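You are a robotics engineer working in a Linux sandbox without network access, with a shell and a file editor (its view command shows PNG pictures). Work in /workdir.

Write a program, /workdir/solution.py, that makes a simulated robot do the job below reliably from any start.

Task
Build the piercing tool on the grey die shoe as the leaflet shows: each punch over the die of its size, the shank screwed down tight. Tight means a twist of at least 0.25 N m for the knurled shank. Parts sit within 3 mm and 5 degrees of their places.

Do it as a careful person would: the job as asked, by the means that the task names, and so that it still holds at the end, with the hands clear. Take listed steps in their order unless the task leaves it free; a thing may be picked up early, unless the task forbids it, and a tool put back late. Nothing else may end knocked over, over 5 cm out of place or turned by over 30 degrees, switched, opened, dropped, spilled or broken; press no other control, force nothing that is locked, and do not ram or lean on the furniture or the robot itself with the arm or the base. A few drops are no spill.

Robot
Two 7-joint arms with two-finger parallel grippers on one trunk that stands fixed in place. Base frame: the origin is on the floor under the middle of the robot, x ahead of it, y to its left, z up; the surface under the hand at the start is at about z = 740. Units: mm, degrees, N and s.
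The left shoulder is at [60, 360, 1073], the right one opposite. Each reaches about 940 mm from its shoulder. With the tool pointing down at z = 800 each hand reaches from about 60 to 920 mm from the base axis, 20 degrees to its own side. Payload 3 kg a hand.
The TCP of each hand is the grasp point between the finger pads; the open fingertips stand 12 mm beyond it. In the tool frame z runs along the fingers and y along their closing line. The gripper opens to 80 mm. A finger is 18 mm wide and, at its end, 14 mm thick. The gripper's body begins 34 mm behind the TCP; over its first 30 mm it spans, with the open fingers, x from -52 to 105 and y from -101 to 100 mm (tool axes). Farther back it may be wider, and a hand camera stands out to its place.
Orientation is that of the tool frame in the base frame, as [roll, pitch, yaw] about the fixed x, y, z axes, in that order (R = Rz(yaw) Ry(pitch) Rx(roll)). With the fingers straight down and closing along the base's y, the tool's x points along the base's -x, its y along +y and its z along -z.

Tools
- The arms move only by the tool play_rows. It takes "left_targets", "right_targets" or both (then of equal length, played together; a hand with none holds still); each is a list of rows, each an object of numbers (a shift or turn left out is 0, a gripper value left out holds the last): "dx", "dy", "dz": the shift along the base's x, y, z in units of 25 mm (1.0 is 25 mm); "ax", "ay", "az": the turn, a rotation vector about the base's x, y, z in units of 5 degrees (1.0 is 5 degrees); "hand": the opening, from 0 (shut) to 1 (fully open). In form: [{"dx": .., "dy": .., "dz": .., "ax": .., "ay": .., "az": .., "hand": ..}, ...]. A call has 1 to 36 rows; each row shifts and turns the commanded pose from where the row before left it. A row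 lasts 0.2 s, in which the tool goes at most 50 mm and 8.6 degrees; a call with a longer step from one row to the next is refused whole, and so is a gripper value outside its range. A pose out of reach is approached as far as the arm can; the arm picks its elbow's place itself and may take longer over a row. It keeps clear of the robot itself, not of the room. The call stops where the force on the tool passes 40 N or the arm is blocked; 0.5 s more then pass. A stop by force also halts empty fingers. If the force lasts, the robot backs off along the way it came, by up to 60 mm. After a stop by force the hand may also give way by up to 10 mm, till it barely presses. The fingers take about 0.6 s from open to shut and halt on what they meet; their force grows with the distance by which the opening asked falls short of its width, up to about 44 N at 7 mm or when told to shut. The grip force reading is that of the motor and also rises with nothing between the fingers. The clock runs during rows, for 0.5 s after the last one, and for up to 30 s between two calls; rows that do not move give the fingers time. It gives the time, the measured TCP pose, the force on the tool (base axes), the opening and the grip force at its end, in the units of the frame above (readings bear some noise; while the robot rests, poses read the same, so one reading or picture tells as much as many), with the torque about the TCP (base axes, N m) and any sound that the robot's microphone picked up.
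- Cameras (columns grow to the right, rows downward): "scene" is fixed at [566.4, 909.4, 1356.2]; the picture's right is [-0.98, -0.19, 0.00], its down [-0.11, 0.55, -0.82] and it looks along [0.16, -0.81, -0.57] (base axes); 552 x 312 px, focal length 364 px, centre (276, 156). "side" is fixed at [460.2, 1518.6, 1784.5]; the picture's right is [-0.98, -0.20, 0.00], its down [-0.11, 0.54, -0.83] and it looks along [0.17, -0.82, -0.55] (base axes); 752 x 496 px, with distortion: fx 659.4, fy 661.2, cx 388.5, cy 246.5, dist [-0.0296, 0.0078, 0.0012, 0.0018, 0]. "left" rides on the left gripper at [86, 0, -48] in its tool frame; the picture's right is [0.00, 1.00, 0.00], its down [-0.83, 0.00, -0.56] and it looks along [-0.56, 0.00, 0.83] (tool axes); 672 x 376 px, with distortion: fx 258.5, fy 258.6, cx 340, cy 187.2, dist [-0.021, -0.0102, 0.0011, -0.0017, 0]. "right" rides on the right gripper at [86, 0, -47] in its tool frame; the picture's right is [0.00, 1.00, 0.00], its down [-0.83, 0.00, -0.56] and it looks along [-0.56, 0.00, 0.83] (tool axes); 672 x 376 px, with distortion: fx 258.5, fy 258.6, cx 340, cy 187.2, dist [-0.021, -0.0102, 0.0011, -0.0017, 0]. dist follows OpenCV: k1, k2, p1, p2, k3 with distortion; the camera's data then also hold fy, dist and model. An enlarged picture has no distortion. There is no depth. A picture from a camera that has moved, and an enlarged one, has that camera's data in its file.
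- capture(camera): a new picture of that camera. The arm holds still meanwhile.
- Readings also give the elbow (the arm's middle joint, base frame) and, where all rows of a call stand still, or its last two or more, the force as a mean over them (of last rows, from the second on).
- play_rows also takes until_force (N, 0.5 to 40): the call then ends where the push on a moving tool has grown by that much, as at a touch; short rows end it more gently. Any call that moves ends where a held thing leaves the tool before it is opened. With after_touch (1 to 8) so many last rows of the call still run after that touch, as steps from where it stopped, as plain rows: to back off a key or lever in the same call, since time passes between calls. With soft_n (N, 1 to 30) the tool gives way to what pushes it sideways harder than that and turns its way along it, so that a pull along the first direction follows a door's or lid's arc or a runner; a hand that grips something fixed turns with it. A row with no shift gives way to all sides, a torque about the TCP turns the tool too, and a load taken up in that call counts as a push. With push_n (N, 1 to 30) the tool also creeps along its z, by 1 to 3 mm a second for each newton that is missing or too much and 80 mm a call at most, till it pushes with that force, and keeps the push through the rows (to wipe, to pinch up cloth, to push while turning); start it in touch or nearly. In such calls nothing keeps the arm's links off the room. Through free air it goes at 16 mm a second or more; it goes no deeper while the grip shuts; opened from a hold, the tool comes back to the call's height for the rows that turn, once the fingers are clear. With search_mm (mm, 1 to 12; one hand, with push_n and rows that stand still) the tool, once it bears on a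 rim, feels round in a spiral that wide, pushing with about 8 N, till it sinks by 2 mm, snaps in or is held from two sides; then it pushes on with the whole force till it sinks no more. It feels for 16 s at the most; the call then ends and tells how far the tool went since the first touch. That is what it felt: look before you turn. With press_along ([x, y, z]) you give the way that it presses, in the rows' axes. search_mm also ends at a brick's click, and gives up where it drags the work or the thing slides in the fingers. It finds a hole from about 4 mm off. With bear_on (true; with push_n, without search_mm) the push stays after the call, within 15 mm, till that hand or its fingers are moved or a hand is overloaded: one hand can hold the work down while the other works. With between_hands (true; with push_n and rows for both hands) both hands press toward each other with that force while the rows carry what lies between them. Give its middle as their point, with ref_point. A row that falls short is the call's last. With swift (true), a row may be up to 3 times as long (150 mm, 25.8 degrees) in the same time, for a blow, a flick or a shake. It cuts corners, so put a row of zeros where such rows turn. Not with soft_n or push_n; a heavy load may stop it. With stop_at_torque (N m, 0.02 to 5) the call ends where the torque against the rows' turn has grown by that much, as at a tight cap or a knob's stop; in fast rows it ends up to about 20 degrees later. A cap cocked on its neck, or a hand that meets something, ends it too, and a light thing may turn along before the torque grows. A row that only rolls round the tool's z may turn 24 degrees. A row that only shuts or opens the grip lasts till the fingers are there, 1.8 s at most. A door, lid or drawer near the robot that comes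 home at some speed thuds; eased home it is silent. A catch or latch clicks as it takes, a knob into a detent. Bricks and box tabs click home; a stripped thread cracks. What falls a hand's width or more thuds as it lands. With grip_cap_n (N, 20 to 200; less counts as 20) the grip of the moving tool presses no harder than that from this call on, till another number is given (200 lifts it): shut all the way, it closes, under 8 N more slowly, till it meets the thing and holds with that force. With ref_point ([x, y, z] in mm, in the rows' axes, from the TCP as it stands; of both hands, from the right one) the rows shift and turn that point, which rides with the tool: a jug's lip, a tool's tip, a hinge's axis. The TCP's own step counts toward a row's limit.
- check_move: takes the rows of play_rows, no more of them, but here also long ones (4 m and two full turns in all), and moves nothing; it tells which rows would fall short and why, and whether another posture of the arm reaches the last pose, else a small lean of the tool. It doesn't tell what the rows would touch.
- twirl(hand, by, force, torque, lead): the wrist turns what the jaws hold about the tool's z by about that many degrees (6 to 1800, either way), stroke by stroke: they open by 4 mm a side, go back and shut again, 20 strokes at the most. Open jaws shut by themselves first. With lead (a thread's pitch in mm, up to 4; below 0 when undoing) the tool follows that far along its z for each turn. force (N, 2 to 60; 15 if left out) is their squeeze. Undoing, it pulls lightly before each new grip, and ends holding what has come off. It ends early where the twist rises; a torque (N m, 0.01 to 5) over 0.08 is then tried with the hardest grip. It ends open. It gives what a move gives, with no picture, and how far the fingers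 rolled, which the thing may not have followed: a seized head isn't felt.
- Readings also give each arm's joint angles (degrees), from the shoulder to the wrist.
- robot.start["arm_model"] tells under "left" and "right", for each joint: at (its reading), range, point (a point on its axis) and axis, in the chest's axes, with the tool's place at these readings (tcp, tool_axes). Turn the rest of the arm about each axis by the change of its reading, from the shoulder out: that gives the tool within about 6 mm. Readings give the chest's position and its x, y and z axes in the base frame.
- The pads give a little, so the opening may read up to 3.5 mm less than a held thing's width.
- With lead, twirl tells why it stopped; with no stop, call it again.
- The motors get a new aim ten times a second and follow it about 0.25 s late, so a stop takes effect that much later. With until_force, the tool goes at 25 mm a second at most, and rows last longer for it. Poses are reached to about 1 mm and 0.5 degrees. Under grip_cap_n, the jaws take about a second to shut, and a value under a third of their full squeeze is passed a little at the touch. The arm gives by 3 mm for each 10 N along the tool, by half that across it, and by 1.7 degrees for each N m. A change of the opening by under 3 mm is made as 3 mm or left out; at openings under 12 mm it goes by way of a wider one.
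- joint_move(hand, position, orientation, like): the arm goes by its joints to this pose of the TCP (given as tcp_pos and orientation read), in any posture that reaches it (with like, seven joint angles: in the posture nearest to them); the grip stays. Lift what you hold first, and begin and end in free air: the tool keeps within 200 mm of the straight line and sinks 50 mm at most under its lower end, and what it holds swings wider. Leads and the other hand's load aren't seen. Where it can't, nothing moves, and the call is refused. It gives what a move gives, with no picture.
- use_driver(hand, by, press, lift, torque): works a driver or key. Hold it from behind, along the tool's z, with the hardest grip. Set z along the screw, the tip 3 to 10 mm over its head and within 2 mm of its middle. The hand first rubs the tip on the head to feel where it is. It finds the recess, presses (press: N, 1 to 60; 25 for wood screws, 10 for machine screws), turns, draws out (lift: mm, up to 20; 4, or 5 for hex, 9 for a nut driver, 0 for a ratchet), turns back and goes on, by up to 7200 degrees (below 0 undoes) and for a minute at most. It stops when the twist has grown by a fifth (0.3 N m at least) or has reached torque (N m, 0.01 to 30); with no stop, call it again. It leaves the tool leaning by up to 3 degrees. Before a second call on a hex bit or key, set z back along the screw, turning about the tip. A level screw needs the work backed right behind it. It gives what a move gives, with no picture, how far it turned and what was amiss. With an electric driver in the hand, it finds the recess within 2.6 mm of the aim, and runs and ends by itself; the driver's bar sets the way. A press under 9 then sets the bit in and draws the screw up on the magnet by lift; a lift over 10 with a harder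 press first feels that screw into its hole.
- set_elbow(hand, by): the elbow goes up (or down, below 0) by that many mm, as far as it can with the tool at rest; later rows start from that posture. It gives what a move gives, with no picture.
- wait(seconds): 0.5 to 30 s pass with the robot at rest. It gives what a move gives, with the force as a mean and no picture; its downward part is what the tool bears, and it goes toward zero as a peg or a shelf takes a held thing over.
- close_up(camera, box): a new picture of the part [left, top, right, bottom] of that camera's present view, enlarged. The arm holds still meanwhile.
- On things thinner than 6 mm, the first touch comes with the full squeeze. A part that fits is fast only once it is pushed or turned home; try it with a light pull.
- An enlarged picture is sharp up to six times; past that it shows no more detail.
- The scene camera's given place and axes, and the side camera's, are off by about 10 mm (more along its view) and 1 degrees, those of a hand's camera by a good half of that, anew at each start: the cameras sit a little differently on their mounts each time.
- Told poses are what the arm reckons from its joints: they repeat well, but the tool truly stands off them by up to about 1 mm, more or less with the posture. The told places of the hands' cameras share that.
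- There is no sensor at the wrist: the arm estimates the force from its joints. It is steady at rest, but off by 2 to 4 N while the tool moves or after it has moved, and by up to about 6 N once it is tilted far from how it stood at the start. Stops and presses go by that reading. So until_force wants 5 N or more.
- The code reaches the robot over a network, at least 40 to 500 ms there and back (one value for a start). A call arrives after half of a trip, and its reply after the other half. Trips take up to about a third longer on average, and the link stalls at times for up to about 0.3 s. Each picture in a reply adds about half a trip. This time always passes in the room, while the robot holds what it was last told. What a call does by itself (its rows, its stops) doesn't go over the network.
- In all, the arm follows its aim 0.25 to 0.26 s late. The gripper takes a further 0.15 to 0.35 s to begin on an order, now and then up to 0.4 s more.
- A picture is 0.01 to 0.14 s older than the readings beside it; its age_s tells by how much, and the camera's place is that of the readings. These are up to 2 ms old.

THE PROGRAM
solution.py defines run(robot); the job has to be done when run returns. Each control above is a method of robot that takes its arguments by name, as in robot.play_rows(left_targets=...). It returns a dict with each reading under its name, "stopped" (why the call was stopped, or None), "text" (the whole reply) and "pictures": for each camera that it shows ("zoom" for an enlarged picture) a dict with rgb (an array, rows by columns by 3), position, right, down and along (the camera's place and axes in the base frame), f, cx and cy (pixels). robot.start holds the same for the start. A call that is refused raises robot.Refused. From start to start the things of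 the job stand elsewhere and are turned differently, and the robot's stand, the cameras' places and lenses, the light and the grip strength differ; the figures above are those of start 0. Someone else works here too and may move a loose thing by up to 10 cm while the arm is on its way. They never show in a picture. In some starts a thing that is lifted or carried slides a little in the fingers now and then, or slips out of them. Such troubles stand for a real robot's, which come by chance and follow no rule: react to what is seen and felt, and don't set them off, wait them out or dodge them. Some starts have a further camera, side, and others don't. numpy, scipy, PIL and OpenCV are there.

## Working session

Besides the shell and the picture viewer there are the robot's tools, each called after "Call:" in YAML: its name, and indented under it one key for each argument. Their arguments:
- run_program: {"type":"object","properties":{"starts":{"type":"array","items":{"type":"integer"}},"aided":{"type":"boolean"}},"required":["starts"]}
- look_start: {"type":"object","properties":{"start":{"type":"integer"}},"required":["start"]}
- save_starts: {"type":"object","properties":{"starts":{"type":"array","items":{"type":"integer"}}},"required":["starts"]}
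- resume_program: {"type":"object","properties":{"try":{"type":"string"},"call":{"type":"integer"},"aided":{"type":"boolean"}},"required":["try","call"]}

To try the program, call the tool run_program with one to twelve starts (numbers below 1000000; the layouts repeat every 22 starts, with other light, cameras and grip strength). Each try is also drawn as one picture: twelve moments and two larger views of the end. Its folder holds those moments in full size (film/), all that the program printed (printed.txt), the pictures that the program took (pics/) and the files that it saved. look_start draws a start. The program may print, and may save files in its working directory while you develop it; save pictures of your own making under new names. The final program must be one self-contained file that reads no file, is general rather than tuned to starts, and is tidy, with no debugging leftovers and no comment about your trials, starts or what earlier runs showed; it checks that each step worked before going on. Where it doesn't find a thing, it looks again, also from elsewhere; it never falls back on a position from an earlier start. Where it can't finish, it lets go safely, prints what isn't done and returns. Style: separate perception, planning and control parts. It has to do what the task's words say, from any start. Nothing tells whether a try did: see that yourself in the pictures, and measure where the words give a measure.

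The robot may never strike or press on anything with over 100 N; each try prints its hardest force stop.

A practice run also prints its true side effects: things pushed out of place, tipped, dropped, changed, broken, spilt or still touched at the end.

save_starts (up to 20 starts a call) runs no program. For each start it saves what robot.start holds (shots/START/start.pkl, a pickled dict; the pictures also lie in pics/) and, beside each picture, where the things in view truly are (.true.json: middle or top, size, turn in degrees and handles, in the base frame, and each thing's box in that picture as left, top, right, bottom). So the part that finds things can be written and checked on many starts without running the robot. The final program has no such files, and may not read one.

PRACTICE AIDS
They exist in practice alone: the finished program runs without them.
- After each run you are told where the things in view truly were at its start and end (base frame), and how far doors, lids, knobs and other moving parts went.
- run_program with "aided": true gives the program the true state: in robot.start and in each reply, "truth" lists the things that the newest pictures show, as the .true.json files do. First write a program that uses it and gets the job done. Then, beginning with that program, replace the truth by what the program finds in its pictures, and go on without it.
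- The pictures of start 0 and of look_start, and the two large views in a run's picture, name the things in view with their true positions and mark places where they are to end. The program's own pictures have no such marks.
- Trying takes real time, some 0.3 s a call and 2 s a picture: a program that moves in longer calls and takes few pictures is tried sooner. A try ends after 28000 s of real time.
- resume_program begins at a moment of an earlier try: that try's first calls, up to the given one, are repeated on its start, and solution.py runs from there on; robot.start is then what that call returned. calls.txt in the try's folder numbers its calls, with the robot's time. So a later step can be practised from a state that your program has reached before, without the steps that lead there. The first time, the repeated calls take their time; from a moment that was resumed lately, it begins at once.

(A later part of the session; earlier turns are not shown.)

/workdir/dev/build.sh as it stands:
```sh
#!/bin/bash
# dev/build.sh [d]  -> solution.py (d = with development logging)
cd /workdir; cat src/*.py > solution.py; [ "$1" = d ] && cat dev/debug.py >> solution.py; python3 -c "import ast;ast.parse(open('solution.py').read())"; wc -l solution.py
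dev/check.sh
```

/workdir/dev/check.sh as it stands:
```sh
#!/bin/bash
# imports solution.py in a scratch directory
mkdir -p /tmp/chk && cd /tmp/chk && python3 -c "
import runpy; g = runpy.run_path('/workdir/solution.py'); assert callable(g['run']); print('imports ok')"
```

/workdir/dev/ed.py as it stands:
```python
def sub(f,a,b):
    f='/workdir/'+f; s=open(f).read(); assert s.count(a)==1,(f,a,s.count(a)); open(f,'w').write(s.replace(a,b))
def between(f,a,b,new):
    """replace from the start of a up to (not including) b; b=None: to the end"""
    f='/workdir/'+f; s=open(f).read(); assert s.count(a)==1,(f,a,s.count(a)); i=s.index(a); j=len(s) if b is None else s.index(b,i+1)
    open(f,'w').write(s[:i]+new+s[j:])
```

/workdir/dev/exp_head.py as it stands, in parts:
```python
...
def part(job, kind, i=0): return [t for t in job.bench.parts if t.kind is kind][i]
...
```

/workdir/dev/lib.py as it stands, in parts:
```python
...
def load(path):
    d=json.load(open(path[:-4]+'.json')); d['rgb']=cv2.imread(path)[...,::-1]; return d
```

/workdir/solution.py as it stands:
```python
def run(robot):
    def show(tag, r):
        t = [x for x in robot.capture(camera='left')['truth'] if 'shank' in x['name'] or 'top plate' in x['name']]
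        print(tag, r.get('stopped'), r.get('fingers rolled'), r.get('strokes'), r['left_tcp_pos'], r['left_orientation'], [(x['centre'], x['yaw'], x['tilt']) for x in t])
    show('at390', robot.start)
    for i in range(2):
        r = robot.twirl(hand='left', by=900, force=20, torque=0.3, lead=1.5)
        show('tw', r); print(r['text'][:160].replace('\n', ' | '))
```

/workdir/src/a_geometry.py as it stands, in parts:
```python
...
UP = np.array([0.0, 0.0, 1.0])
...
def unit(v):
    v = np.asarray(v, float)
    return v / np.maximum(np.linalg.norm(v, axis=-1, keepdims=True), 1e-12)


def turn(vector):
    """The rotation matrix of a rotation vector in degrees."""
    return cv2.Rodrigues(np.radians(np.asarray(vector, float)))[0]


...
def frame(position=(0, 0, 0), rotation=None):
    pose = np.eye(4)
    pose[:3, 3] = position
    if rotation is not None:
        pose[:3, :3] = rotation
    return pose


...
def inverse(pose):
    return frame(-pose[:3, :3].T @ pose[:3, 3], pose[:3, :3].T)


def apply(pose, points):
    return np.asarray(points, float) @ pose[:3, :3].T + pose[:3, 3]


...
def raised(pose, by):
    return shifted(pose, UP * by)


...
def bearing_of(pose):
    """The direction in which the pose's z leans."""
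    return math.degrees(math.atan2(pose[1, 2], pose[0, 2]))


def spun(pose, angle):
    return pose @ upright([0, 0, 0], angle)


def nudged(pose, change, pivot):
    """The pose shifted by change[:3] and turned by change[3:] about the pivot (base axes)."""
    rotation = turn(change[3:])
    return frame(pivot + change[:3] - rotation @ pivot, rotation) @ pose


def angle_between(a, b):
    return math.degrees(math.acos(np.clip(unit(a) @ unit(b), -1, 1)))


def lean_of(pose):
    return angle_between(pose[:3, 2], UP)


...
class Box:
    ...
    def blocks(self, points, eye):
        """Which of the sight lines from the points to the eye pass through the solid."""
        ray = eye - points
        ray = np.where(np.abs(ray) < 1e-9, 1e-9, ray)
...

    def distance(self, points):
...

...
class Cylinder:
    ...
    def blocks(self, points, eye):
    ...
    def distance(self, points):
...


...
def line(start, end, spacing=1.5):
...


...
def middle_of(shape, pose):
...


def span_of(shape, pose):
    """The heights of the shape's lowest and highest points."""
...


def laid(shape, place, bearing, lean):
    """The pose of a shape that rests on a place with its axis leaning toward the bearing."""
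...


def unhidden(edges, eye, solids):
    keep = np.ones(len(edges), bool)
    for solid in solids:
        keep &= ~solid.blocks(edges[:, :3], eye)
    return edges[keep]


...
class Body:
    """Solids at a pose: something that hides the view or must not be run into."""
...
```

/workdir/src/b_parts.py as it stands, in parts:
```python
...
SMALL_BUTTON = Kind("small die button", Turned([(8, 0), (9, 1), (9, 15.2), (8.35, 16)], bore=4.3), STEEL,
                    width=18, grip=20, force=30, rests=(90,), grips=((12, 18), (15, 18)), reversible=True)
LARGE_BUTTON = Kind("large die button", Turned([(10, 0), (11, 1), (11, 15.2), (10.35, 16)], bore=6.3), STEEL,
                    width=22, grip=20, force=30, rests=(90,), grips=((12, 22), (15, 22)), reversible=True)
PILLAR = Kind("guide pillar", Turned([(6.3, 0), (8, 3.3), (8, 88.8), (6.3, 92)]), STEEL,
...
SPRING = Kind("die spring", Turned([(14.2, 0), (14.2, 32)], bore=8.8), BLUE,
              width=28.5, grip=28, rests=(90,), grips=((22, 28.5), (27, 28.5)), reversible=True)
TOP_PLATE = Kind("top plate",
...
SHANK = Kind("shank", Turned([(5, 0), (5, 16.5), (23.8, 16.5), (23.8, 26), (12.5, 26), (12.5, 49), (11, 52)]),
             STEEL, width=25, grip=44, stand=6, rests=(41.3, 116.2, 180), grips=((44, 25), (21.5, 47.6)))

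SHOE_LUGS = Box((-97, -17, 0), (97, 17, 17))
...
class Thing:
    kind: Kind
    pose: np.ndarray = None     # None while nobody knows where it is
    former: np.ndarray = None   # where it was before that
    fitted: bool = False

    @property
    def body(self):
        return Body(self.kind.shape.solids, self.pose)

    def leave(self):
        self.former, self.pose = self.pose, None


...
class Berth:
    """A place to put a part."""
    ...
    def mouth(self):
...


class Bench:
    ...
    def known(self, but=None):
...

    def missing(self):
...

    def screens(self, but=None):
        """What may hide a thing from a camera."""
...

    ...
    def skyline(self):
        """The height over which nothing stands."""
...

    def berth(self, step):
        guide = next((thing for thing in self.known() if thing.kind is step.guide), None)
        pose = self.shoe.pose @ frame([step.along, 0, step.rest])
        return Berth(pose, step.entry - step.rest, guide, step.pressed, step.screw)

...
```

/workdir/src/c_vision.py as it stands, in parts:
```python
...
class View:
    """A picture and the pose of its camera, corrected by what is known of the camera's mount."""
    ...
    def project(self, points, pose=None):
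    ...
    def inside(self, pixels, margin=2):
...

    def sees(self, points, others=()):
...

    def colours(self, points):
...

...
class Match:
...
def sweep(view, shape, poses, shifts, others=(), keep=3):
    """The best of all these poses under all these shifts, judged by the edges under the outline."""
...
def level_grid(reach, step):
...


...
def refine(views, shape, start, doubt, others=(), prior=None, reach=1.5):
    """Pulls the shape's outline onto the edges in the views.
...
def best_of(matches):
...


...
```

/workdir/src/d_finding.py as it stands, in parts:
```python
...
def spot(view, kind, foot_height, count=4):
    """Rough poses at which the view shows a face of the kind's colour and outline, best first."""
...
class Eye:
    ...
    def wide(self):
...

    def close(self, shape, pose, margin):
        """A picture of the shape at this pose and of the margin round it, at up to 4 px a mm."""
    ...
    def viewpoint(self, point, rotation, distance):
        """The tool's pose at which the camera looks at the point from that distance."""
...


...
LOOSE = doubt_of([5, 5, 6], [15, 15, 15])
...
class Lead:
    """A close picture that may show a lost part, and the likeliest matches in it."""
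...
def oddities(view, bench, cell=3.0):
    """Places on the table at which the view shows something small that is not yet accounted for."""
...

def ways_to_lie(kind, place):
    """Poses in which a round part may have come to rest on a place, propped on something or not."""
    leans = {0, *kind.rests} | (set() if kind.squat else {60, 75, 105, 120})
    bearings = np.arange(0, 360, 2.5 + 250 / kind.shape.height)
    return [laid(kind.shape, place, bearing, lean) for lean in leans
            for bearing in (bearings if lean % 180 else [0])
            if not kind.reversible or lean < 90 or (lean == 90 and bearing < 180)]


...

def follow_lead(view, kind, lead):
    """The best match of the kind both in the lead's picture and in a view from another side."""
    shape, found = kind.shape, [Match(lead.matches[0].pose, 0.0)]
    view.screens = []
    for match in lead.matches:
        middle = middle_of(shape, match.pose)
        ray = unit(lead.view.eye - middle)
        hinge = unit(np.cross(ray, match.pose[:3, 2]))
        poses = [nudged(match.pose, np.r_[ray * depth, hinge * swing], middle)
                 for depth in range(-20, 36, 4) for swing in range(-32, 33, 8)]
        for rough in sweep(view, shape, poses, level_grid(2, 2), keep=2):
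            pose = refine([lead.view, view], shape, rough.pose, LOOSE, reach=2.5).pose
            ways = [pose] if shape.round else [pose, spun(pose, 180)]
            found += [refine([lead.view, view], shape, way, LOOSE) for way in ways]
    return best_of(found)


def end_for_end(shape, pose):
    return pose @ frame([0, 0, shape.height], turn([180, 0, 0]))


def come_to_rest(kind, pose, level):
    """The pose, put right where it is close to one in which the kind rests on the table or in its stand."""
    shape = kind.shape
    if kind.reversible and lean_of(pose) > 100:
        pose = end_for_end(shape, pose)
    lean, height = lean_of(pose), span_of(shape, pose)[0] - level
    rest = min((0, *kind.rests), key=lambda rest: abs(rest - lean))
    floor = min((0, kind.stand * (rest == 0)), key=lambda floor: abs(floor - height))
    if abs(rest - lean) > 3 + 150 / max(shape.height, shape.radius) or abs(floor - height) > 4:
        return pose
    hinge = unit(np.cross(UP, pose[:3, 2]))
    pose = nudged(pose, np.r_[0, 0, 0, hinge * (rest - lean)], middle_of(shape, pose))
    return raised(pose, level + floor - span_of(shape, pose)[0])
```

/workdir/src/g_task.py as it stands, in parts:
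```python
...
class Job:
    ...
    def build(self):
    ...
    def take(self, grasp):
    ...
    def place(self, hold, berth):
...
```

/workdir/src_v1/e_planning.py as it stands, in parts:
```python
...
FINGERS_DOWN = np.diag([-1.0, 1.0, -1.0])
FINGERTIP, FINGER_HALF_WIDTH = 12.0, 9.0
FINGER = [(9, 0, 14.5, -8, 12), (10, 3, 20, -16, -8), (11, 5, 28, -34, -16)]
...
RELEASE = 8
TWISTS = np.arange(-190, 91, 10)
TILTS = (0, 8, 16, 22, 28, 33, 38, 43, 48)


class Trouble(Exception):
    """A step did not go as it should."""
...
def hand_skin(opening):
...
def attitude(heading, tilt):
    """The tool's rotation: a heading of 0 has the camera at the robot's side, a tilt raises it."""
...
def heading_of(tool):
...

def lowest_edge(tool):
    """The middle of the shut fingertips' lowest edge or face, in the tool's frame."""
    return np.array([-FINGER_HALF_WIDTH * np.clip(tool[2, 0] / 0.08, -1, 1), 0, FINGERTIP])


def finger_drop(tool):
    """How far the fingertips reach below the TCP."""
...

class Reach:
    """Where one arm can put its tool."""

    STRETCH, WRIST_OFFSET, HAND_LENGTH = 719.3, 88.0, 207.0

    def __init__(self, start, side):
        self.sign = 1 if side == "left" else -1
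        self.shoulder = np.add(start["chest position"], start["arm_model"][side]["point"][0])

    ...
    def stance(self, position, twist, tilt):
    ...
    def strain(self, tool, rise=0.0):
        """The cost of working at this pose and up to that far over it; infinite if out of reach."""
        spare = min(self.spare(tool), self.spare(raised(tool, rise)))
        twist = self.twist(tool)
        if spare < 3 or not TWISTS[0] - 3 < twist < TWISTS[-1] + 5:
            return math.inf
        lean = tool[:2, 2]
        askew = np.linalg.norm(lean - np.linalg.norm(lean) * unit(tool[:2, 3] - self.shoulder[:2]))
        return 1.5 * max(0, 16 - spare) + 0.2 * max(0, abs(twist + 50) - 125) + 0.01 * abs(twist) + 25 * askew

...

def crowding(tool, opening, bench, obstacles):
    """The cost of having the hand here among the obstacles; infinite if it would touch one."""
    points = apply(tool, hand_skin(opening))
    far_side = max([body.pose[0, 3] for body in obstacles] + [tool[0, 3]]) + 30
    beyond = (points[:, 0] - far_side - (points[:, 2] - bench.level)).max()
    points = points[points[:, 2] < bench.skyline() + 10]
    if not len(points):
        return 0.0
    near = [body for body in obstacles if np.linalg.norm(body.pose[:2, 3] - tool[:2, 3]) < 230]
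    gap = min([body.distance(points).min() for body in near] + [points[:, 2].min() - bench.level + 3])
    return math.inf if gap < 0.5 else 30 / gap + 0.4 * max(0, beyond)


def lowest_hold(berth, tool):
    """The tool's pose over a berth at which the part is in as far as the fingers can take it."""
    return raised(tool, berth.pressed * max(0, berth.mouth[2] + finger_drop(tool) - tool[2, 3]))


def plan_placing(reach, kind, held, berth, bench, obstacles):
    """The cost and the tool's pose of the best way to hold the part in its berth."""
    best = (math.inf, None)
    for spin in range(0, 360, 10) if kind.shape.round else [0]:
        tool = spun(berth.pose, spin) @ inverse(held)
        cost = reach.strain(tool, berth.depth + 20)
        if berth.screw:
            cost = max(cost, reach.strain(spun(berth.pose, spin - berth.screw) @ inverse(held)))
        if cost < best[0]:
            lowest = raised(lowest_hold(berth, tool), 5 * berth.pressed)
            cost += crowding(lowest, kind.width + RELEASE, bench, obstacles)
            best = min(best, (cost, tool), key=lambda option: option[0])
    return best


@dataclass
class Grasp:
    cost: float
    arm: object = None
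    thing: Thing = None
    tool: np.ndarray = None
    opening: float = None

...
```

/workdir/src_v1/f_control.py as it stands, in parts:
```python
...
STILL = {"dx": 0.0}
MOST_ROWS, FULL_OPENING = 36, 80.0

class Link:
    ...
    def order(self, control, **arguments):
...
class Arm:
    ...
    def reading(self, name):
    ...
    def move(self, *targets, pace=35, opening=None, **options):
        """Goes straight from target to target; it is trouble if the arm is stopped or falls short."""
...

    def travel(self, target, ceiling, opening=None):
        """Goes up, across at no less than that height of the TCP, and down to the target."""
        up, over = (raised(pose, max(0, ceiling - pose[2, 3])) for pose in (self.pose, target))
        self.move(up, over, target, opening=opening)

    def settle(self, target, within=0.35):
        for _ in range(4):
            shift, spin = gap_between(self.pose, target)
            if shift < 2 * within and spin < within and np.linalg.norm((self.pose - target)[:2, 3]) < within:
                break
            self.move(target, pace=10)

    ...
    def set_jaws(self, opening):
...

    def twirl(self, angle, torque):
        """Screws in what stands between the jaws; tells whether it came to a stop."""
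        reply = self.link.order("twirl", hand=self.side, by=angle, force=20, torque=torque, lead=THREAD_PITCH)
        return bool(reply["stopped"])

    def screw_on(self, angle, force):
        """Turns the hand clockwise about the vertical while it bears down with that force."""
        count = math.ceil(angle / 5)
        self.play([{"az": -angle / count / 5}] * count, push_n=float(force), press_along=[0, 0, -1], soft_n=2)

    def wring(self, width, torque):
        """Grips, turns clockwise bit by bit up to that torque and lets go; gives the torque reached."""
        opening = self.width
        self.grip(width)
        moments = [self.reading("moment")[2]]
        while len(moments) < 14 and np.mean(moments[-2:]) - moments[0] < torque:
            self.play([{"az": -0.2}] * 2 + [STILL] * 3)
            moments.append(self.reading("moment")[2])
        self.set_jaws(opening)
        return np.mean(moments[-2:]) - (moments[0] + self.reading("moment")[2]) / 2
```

View /workdir/runs/029_start19/film.png

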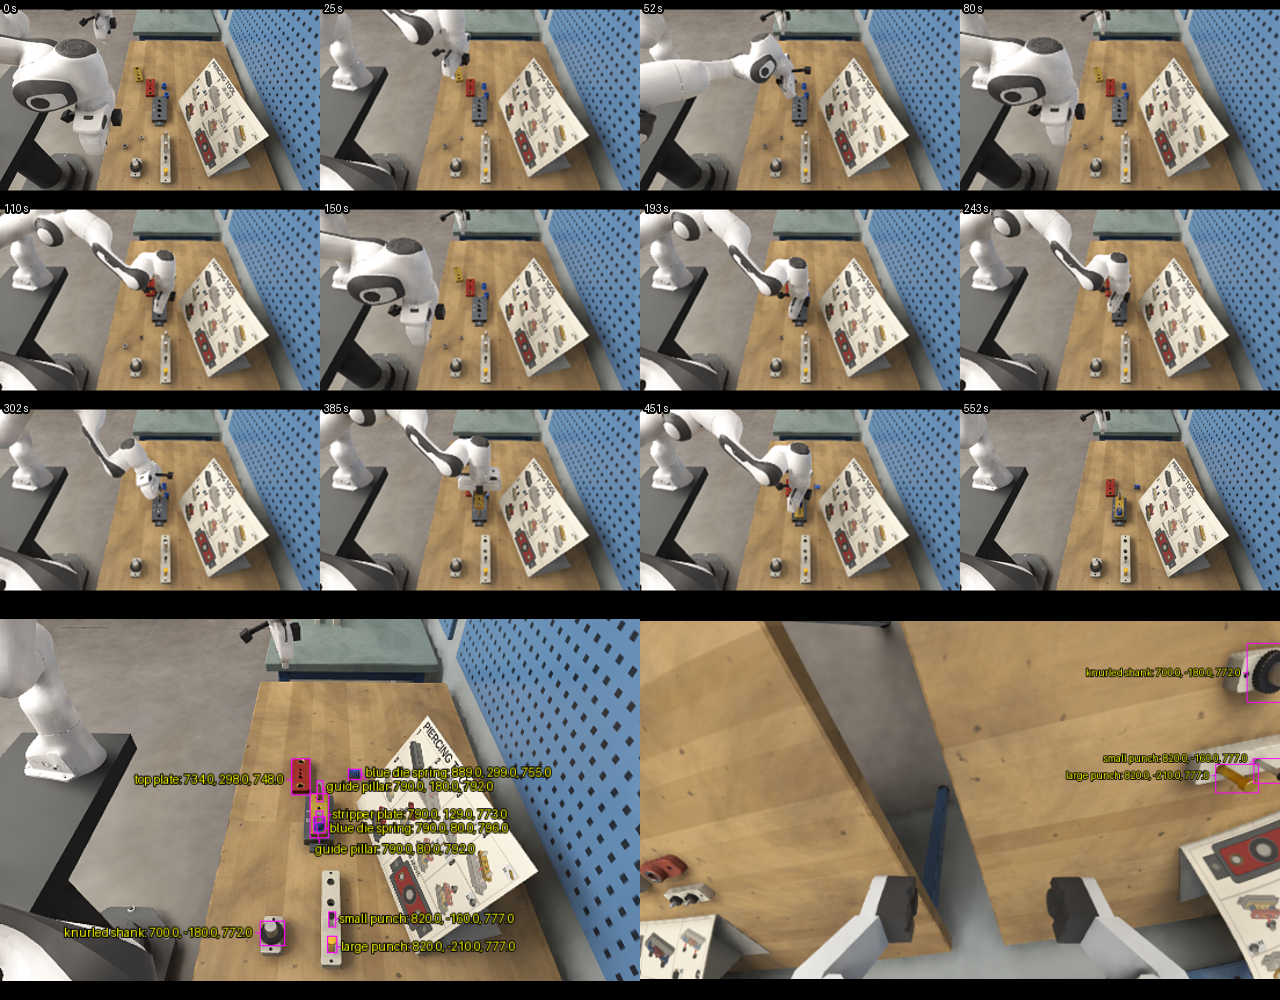

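```bash
cd /workdir
cat dev/lib.py | head -30; python3 - <<'P'
exec(open('/workdir/dev/lib.py').read()) if False else None
import pickle,numpy as np,cv2
src=''.join(open(f'/workdir/src/{n}.py').read() for n in ('a_geometry','b_parts','c_vision','d_finding'))
exec(src)
rows=[]
for s in (0,5,12,19):
    st=pickle.load(open(f'/workdir/shots/{s}/start.pkl','rb'))
    v=View(st['pictures']['scene'])
    xs,ys=np.arange(300,1400,4),np.arange(-900,1000,4)
    cells=np.stack(np.broadcast_arrays(xs[:,None],ys[None],740.),-1)
    im=v.colours(cells).astype(np.uint8)*v.inside(v.project(cells))[...,None]
    im=np.ascontiguousarray(im[::-1,::-1])
    for y in (-500,0,500): cv2.line(im,(int((ys[-1]-y)/4),0),(int((ys[-1]-y)/4),999),(255,0,255),1)
    for x in (500,900): cv2.line(im,(0,int((xs[-1]-x)/4)),(999,int((xs[-1]-x)/4)),(255,0,255),1)
    rows.append(im)
cv2.imwrite('/workdir/v/table.png',np.vstack([np.hstack(rows[:2]),np.hstack(rows[2:])])[...,::-1])
P
```

```text
import glob,pickle,sys
exec(''.join(open(f).read() for f in sorted(glob.glob('/workdir/src/*.py'))))
np.set_printoptions(suppress=True,linewidth=200,precision=2)
def overlay(view,items,k=2,others=()):
    im=cv2.resize(view.rgb[...,::-1],None,fx=k,fy=k,interpolation=cv2.INTER_CUBIC)
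    for shape,pose in items:
        p,n=outline(view,shape,pose,others)
        for u in view.project(apply(pose,p)): cv2.circle(im,tuple(int(round(((c+.5)*k-.5)*16)) for c in u),12,(0,255,0),-1,cv2.LINE_AA,4)
    return im
def tile(ims,cols,out):
    h=max(i.shape[0] for i in ims); w=max(i.shape[1] for i in ims)
    ims=[cv2.copyMakeBorder(i,0,h-i.shape[0],0,w-i.shape[1],0) for i in ims]
    while len(ims)%cols: ims.append(ims[0]*0)
    cv2.imwrite(out,np.vstack([np.hstack(ims[i:i+cols]) for i in range(0,len(ims),cols)]))
import json
def load(path):
    d=json.load(open(path[:-4]+'.json')); d['rgb']=cv2.imread(path)[...,::-1]; return d
```

View /workdir/v/table.png

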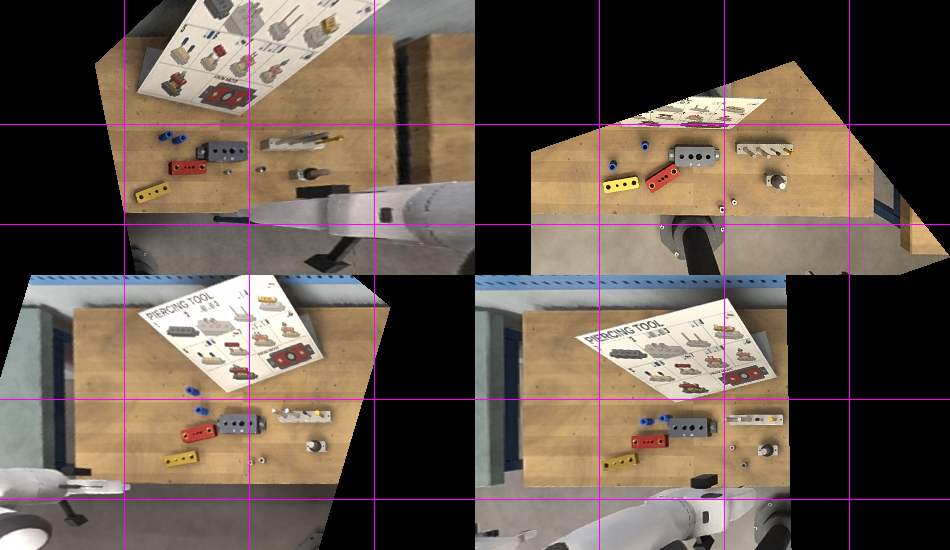

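```bash
cd /workdir && cat dev/ed.py && python3 - <<'P'
exec(open('/workdir/dev/ed.py').read())
B='src/b_parts.py'
sub(B,"grips=((12, 18), (15, 18))","grips=((12, 18),)")
sub(B,"grips=((12, 22), (15, 22))","grips=((12, 22),)")
sub(B,"grips=((22, 28.5), (27, 28.5))","grips=((20, 28.5),)")
sub(B,"grips=((44, 25), (21.5, 47.6)))","\n             grips=((44, 25), (48, 25), (21.5, 47.6)))")
sub(B,"rests=(41.3, 116.2, 180), \n","rests=(41.3, 116.2, 180),\n")
sub(B,'''    former: np.ndarray = None   # where it was before that
''','''    former: np.ndarray = None   # where it was before that
    trace: np.ndarray = None    # the point from which it went missing
''')
sub(B,'''        self.former, self.pose = self.pose, None
''','''        self.former, self.trace, self.pose = self.pose, self.pose[:3, 3], None
''')
sub(B,'''    def berth(self, step):''','''    def vacant(self, point):
        return all(thing.body.distance(point) > 0 for thing in self.known())

    def berth(self, step):''')

D='src/d_finding.py'
between(D,"def ways_to_lie(","def follow_lead(",'''def perches(bench):
    """Places on top of the plates, the shoe and the rack."""
    plates = [(thing.pose, thing.kind.shape) for thing in bench.known() if not thing.kind.shape.round]
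    return [apply(pose, [along, 0, shape.height]) for pose, shape in plates
            for along in np.linspace(-1, 1, math.ceil(shape.length / 55)) * (shape.length / 2 - 28)]


def ways_to_lie(kind, place):
    """Poses in which a round part may have come to rest on a place, propped or not, lean by lean."""
    leans = {0, *kind.rests} | (set() if kind.squat else {60, 75, 105, 120})
    bearings = np.arange(0, 360, 2.5 + 250 / kind.shape.height)
    return [[laid(kind.shape, place, bearing, lean) for bearing in (bearings if lean % 180 else [0])
             if not kind.reversible or lean != 90 or bearing < 180]
            for lean in sorted(leans) if not kind.reversible or lean <= 90]


def hiding_places(view, bench, thing):
    """For each place at which a lost part may be, groups of poses that it may have there."""
    kind = thing.kind

    def away(place):
        return np.linalg.norm(place[:2] - thing.trace[:2])

    if kind.shape.round:
        places = sorted(oddities(view, bench), key=away)[:5] + [top for top in perches(bench) if away(top) < 80]
        found = [ways_to_lie(kind, place) for place in places]
    else:
        found = [[[spun(rough, spin) for spin in (-5, 0, 5)]] for rough in spot(view, kind, bench.level, count=2)]
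    return found + [[[thing.former]]]


def lead_in(view, kind, groups, bench):
    """Fits the kind near each group of poses. What would be hidden of it counts as missing."""
    view.screens = []
    matches = [refine([view], kind.shape, rough.pose, LOOSE, reach=2.5)
               for poses in groups for rough in sweep(view, kind.shape, poses, level_grid(26, 2), keep=4)]
    matches = [match for match in matches if bench.vacant(middle_of(kind.shape, match.pose))]
    return Lead(view, sorted(matches, key=lambda match: -match.score)[:5])


def leads_to(eye, bench, thing):
    """What may be the lost part, as far as can be told from where the camera stands; best first."""
    kind, view = thing.kind, eye.wide()
    leads = [lead_in(eye.close(kind.shape, groups[0][0], 50 if kind.shape.round else 30), kind, groups, bench)
             for groups in hiding_places(view, bench, thing)
             if view.sees(middle_of(kind.shape, groups[0][0])[None])[0]]
    return sorted((lead for lead in leads if lead.score > kind.sure), key=lambda lead: -lead.score)


''')
sub(D,"def follow_lead(view, kind, lead):","def follow_lead(view, kind, lead, bench):")
sub(D,'''    shape, found = kind.shape, [Match(lead.matches[0].pose, 0.0)]
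''','''    shape, found = kind.shape, []
''')
sub(D,'''    return best_of(found)


def end_for_end(shape, pose):
    return pose @ frame([0, 0, shape.height], turn([180, 0, 0]))

''','''    found = [match for match in found if bench.vacant(middle_of(shape, match.pose))]
    return best_of(found + [Match(lead.matches[0].pose, 0.0)])

''')
between(D,"def come_to_rest(",None,'''def come_to_rest(kind, pose, level):
    """The pose, put right where it is close to one in which the kind rests on the table or in its stand."""
    shape = kind.shape
    if kind.reversible and lean_of(pose) > 100:
        pose = end_for_end(shape, pose)
    middle, lean, height = middle_of(shape, pose), lean_of(pose), span_of(shape, pose)[0] - level
    if shape.round:
        pose = frame(pose[:3, 3], laid(shape, middle, bearing_of(pose), lean)[:3, :3])
    rest = min((0, *kind.rests), key=lambda rest: abs(rest - lean))
    floor = min((0, kind.stand * (rest == 0)), key=lambda floor: abs(floor - height))
    if abs(rest - lean) > 3 + 150 / max(shape.height, shape.radius) or abs(floor - height) > 4:
        return pose
    pose = nudged(pose, np.r_[0, 0, 0, unit(np.cross(UP, pose[:3, 2])) * (rest - lean)], middle)
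    return raised(pose, level + floor - span_of(shape, pose)[0])


''')
A='src/a_geometry.py'
sub(A,'''def unhidden(''','''def end_for_end(shape, pose):
    return pose @ frame([0, 0, shape.height], turn([180, 0, 0]))


def unhidden(''')
P
tail -20 src/d_finding.py | head -5
```

```text
def sub(f,a,b):
    f='/workdir/'+f; s=open(f).read(); assert s.count(a)==1,(f,a,s.count(a)); open(f,'w').write(s.replace(a,b))
def between(f,a,b,new):
    """replace from the start of a up to (not including) b; b=None: to the end"""
    f='/workdir/'+f; s=open(f).read(); assert s.count(a)==1,(f,a,s.count(a)); i=s.index(a); j=len(s) if b is None else s.index(b,i+1)
    open(f,'w').write(s[:i]+new+s[j:])
    found = [match for match in found if bench.vacant(middle_of(shape, match.pose))]
    return best_of(found + [Match(lead.matches[0].pose, 0.0)])


def come_to_rest(kind, pose, level):
```

```bash
cd /workdir && python3 - <<'P'
exec(open('/workdir/dev/ed.py').read())
E='src/e_planning.py'
sub(E,'''TILTS = (0, 8, 16, 22, 28, 33, 38, 43, 48)
''','''TILTS = (0, 8, 16, 22, 28, 33, 38, 43, 48)
FALLEN_TILTS = (0, 12, -12, 22, -22, 30, 37, 44, 48)
PLAYS = ((14, 0), (10, 3), (6, 8))      # room between the open jaws and the part, and its risk
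''')
sub(E,'''def lowest_edge(tool):''','''def tilt_of(tool):
    return math.degrees(math.atan2(tool[2, 0], -tool[2, 2]))


def lowest_edge(tool):''')
sub(E,'''class Reach:''','''def hang(tool, load):
    """How far the hand and the points of its load reach below the TCP."""
    return tool[2, 3] - apply(tool, np.vstack([hand_skin(FULL_OPENING), *load]))[:, 2].min()


class Reach:''')
sub(E,"FINGERTIP, FINGER_HALF_WIDTH = 12.0, 9.0","FINGERTIP, FINGER_HALF_WIDTH, FULL_OPENING = 12.0, 9.0, 80.0")
sub(E,'''        twist = self.twist(tool)
        if spare < 3 or not TWISTS[0] - 3 < twist < TWISTS[-1] + 5:
            return math.inf
''','''        twist, slant = self.twist(tool), angle_between(tool[:3, 2], -UP)
        if spare < 3 or slant > 52 or not TWISTS[0] - 3 < twist < TWISTS[-1] + 5:
            return math.inf
''')
between(E,"def crowding(",None,'''def crowding(tool, opening, bench, obstacles):
    """The cost of having the hand here among the obstacles; infinite if it would touch one.

    The leaflet is taken to lean back from just behind the farthest of them.
    """
    points = apply(tool, hand_skin(opening))
    heights = points[:, 2] - bench.level
    far_side = max([body.pose[0, 3] for body in obstacles] + [tool[0, 3]]) + 30
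    beyond = max(0, (points[:, 0] - far_side - 0.6 * heights).max())
    points = points[points[:, 2] < bench.skyline() + 10]
    near = [body for body in obstacles if len(points) and np.linalg.norm(body.pose[:2, 3] - tool[:2, 3]) < 230]
    gap = min([body.distance(points).min() for body in near] + [heights.min() + 3])
    return math.inf if min(gap, heights.min()) < 0.5 else 30 / gap + 0.6 * beyond


def viewpoints(eye, point, views, bench):
    """The tool's poses for those (twist, tilt, distance) views of a point that the arm can safely take."""
    reach = eye.arm.reach
    tools = [eye.viewpoint(point, reach.stance(point, twist, tilt)[:3, :3], distance)
             for twist, tilt, distance in views]
    return [tool for tool in tools
            if reach.strain(tool) + crowding(tool, FULL_OPENING, bench, bench.obstacles()) < 16]


def other_viewpoint(eye, point, earlier, bench):
    """The tool's pose for a clear view of the point, most unlike those from the earlier places; or None."""
    def worth(tool):
        place = apply(tool @ eye.on_tool, [0, 0, 0])
        hidden = any(body.blocks(point[None], place)[0] for body in bench.screens())
        apart = min([angle_between(place - point, other - point) for other in earlier] + [50])
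        return apart - 40 * hidden - 0.3 * angle_between(place - point, UP)

    views = itertools.product(range(-180, 91, 30), (-12, 0, 20, 38), [170])
    return max(viewpoints(eye, point, views, bench), key=worth, default=None)


@dataclass
class Grip:
    """A way to hold a part."""
    cost: float
    width: float
    pose: np.ndarray        # of the part, taken either end up if its ends are alike
    tools: list             # poses of the tool that hold it alike

    @property
    def held(self):
        return inverse(self.tools[0]) @ self.pose


def standing_grips(reach, kind, pose):
    if kind.shape.round:
        point = apply(pose, [0, 0, kind.grip])
        return [Grip(0.6 * tilt, kind.width, pose, [reach.stance(point, twist, tilt) for twist in TWISTS])
                for tilt in TILTS]
    return [Grip(0.8 * abs(tilt) + 0.3 * abs(along), kind.width, pose,
                 [pose @ frame([along, 0, kind.grip], attitude(heading, tilt))])
            for heading in (0, 180) for tilt in (0, -6, 6, -12, 12) for along in (0, -14, 14, -7, 7)]


def fallen_grips(kind, pose, level):
    """Ways to hold a round part that does not stand: by its sides or by its ends, with level jaws."""
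    shape, lean, body = kind.shape, lean_of(pose), Body(kind.shape.solids, pose)
    headings = bearing_of(pose) + np.arange(0, 360, 180 if lean < 172 else 30)
    places = [(3 * rank, width, apply(pose, [0, 0, height]), headings)
              for rank, (height, width) in enumerate(kind.grips)]
    if abs(lean - 90) < 5 and shape.height < FULL_OPENING - 10:
        places += [(8 + abs(aside), shape.height, middle_of(shape, pose) + aside * pose[:3, 1], headings + 90)
                   for aside in (0, -5, 5)]
    for (cost, width, point, headings), tilt in itertools.product(places, FALLEN_TILTS):
        for heading in headings:
            tool = frame(point, attitude(heading, tilt))
            tool = raised(tool, max(0, level + 1.5 + finger_drop(tool) - point[2]))
            way = [apply(raised(tool, up), hand_skin(width + (6 if up else 3))) for up in (0, 8, 16, 24)]
            if body.distance(np.vstack(way)).min() > 0.5:
                yield Grip(cost + 0.15 * abs(tilt) + 0.5 * max(0, tilt - 44), width, pose, [tool])


def grips_of(reach, thing, level):
    kind = thing.kind
    if lean_of(thing.pose) < 10 or not kind.shape.round:
        return standing_grips(reach, kind, thing.pose)
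    poses = [thing.pose] + [end_for_end(kind.shape, thing.pose)] * kind.reversible
    return [grip for pose in poses for grip in fallen_grips(kind, pose, level)]


def lowest_hold(berth, tool):
    """The tool's pose over a berth at which the part is in as far as the fingers can take it."""
    return raised(tool, berth.pressed * max(0, berth.mouth[2] + finger_drop(tool) - tool[2, 3]))


def plan_placing(reach, kind, width, held, berth, bench, obstacles):
    """The cost and the tool's pose of the best way to hold the part in its berth."""
    best = (math.inf, None)
    level_jaws = 90 - math.degrees(math.atan2(held[1, 1], held[1, 0]))
    for spin in level_jaws + np.arange(0, 360, 10) if kind.shape.round else [0]:
        tool = spun(berth.pose, spin) @ inverse(held)
        cost = reach.strain(tool, berth.depth + 20) + 100 * abs(tool[2, 1])
        if berth.screw:
            cost = max(cost, reach.strain(spun(berth.pose, spin - berth.screw) @ inverse(held)))
        if cost < best[0] and abs(tool[2, 1]) < 0.14:
            lowest = raised(lowest_hold(berth, tool), 5 * berth.pressed)
            cost += crowding(lowest, width + RELEASE, bench, obstacles)
            best = min(best, (cost, tool), key=lambda option: option[0])
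    return best


def leaves_foot_free(kind, grip):
    """Whether enough of the part sticks out beyond the fingers to go into its place."""
    tool = inverse(grip.held)
    return tool[2, 3] - finger_drop(tool) > 0.6 * (kind.grip - FINGERTIP)


@dataclass
class Move:
    """Which arm takes which part, how, and where to."""
    cost: float
    arm: object = None
    thing: Thing = None
    grip: Grip = None
    tool: np.ndarray = None
    opening: float = None
    berth: Berth = None


def cheapest(moves):
    return min(moves, key=lambda move: move.cost)


def plan_move(arm, thing, grips, berth, bench, best, extra=0.0):
    """The best way for the arm to take the thing to the berth, unless the best so far is cheaper."""
    obstacles = bench.obstacles(but=thing)
    for grip in sorted(grips, key=lambda grip: grip.cost):
        cost, strains = extra + grip.cost, [arm.reach.strain(tool, 60) for tool in grip.tools]
        if cost + min(strains) >= best.cost:
            continue
        cost += plan_placing(arm.reach, thing.kind, grip.width, grip.held, berth, bench, obstacles)[0]
        for (strain, tool), (play, risk) in itertools.product(zip(strains, grip.tools), PLAYS):
            if cost + strain + risk < best.cost:
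                total = cost + strain + risk + crowding(tool, grip.width + play, bench, obstacles)
                best = cheapest([best, Move(total, arm, thing, grip, tool, grip.width + play, berth)])
    return best


def stopovers(reach, thing, bench):
    """Berths on a free patch of the table from which a part is easier to take, each with its cost.

    The part is set down as upright as it can be, and leaning toward the arm.
    """
    kind, obstacles = thing.kind, bench.obstacles(but=thing)

    def next_grip(place):
        return reach.stance(place + UP * 17, -165, 44)

    def tightness(place):
        room = min(body.distance(place) for body in obstacles)
        return crowding(next_grip(place), 40, bench, obstacles) + 600 / np.clip(room, 1, 130)

    place = min((np.array([x, reach.sign * y, bench.level]) for x in (700, 660, 740) for y in range(300, 481, 45)),
                key=tightness)
    return [(30 + 0.6 * rest + 0.5 * askew, Berth(laid(kind.shape, place, heading_of(next_grip(place)), rest + askew)))
            for rest in (0,) * kind.squat + kind.rests for askew in (0, 8, 16, 23) if rest + askew <= 180]


def rocked(kind, pose):
    """The pose to which a part rocks back when it is let go at a stopover."""
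    lean, points = lean_of(pose), apply(pose, kind.shape.hull)
    rest = max(rest for rest in (0, *kind.rests) if rest < lean + 1)
    return nudged(pose, np.r_[0, 0, 0, pose[:3, 1] * (rest - lean)], points[points[:, 2].argmin()])


def plan_next_move(arms, things, berth, bench):
    """The best move toward filling the berth with one of the things: straight there, or to a stopover."""
    best = Move(math.inf)
    options = [(arm, thing, grips_of(arm.reach, thing, bench.level)) for arm in arms for thing in things]
    for arm, thing, grips in options:
        best = plan_move(arm, thing, [grip for grip in grips if leaves_foot_free(thing.kind, grip)], berth, bench, best)
    for arm, thing, grips in options:
        if best.arm is None or lean_of(thing.pose) > 10:
            for extra, stopover in stopovers(arm.reach, thing, bench):
                best = plan_move(arm, thing, grips, stopover, bench, best, extra)
    if best.arm is None:
        raise Trouble(f"no hand can take the {things[0].kind.name}")
    return best


''')
F='src/f_control.py'
sub(F,"MOST_ROWS, FULL_OPENING = 36, 80.0","MOST_ROWS = 36")
between(F,"    def travel(","    def settle(",'''    def travel(self, target, floor, opening=None, load=()):
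        """Goes up, across with the hand and its load above that height, and down to the target."""
        ceiling = floor + max(hang(self.pose, load), hang(target, load))
        up, over = (raised(pose, max(0, ceiling - pose[2, 3])) for pose in (self.pose, target))
        self.move(up, over, target, opening=opening)

    def rise(self, to, pace=10):
        """Goes straight up to that height of the TCP."""
        if to > self.height:
            self.move(raised(self.pose, to - self.height), pace=pace)

''')
between(F,"    def twirl(","    def screw_on(",'''    def twirl(self, angle, torque):
        """Screws in what stands between the jaws, by that angle or up to that torque."""
        self.link.order("twirl", hand=self.side, by=float(angle), force=20, torque=torque, lead=THREAD_PITCH)

''')
between(F,"    def wring(",None,'''    def wring(self, width, torque):
        """Grips, turns clockwise bit by bit up to that torque and lets go; gives the torque reached."""
        opening = self.width
        self.grip(width)
        moments = [self.reading("moment")[2]]
        while len(moments) < 18 and np.mean(moments[-2:]) - moments[0] < torque:
            self.play([{"az": -0.2}] * 2 + [STILL] * 3)
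            moments.append(self.reading("moment")[2])
        self.set_jaws(opening)
        return np.convolve(moments, [0.5, 0.5], "valid").max() - (moments[0] + self.reading("moment")[2]) / 2


''')
P
```

```text
(no output)
```

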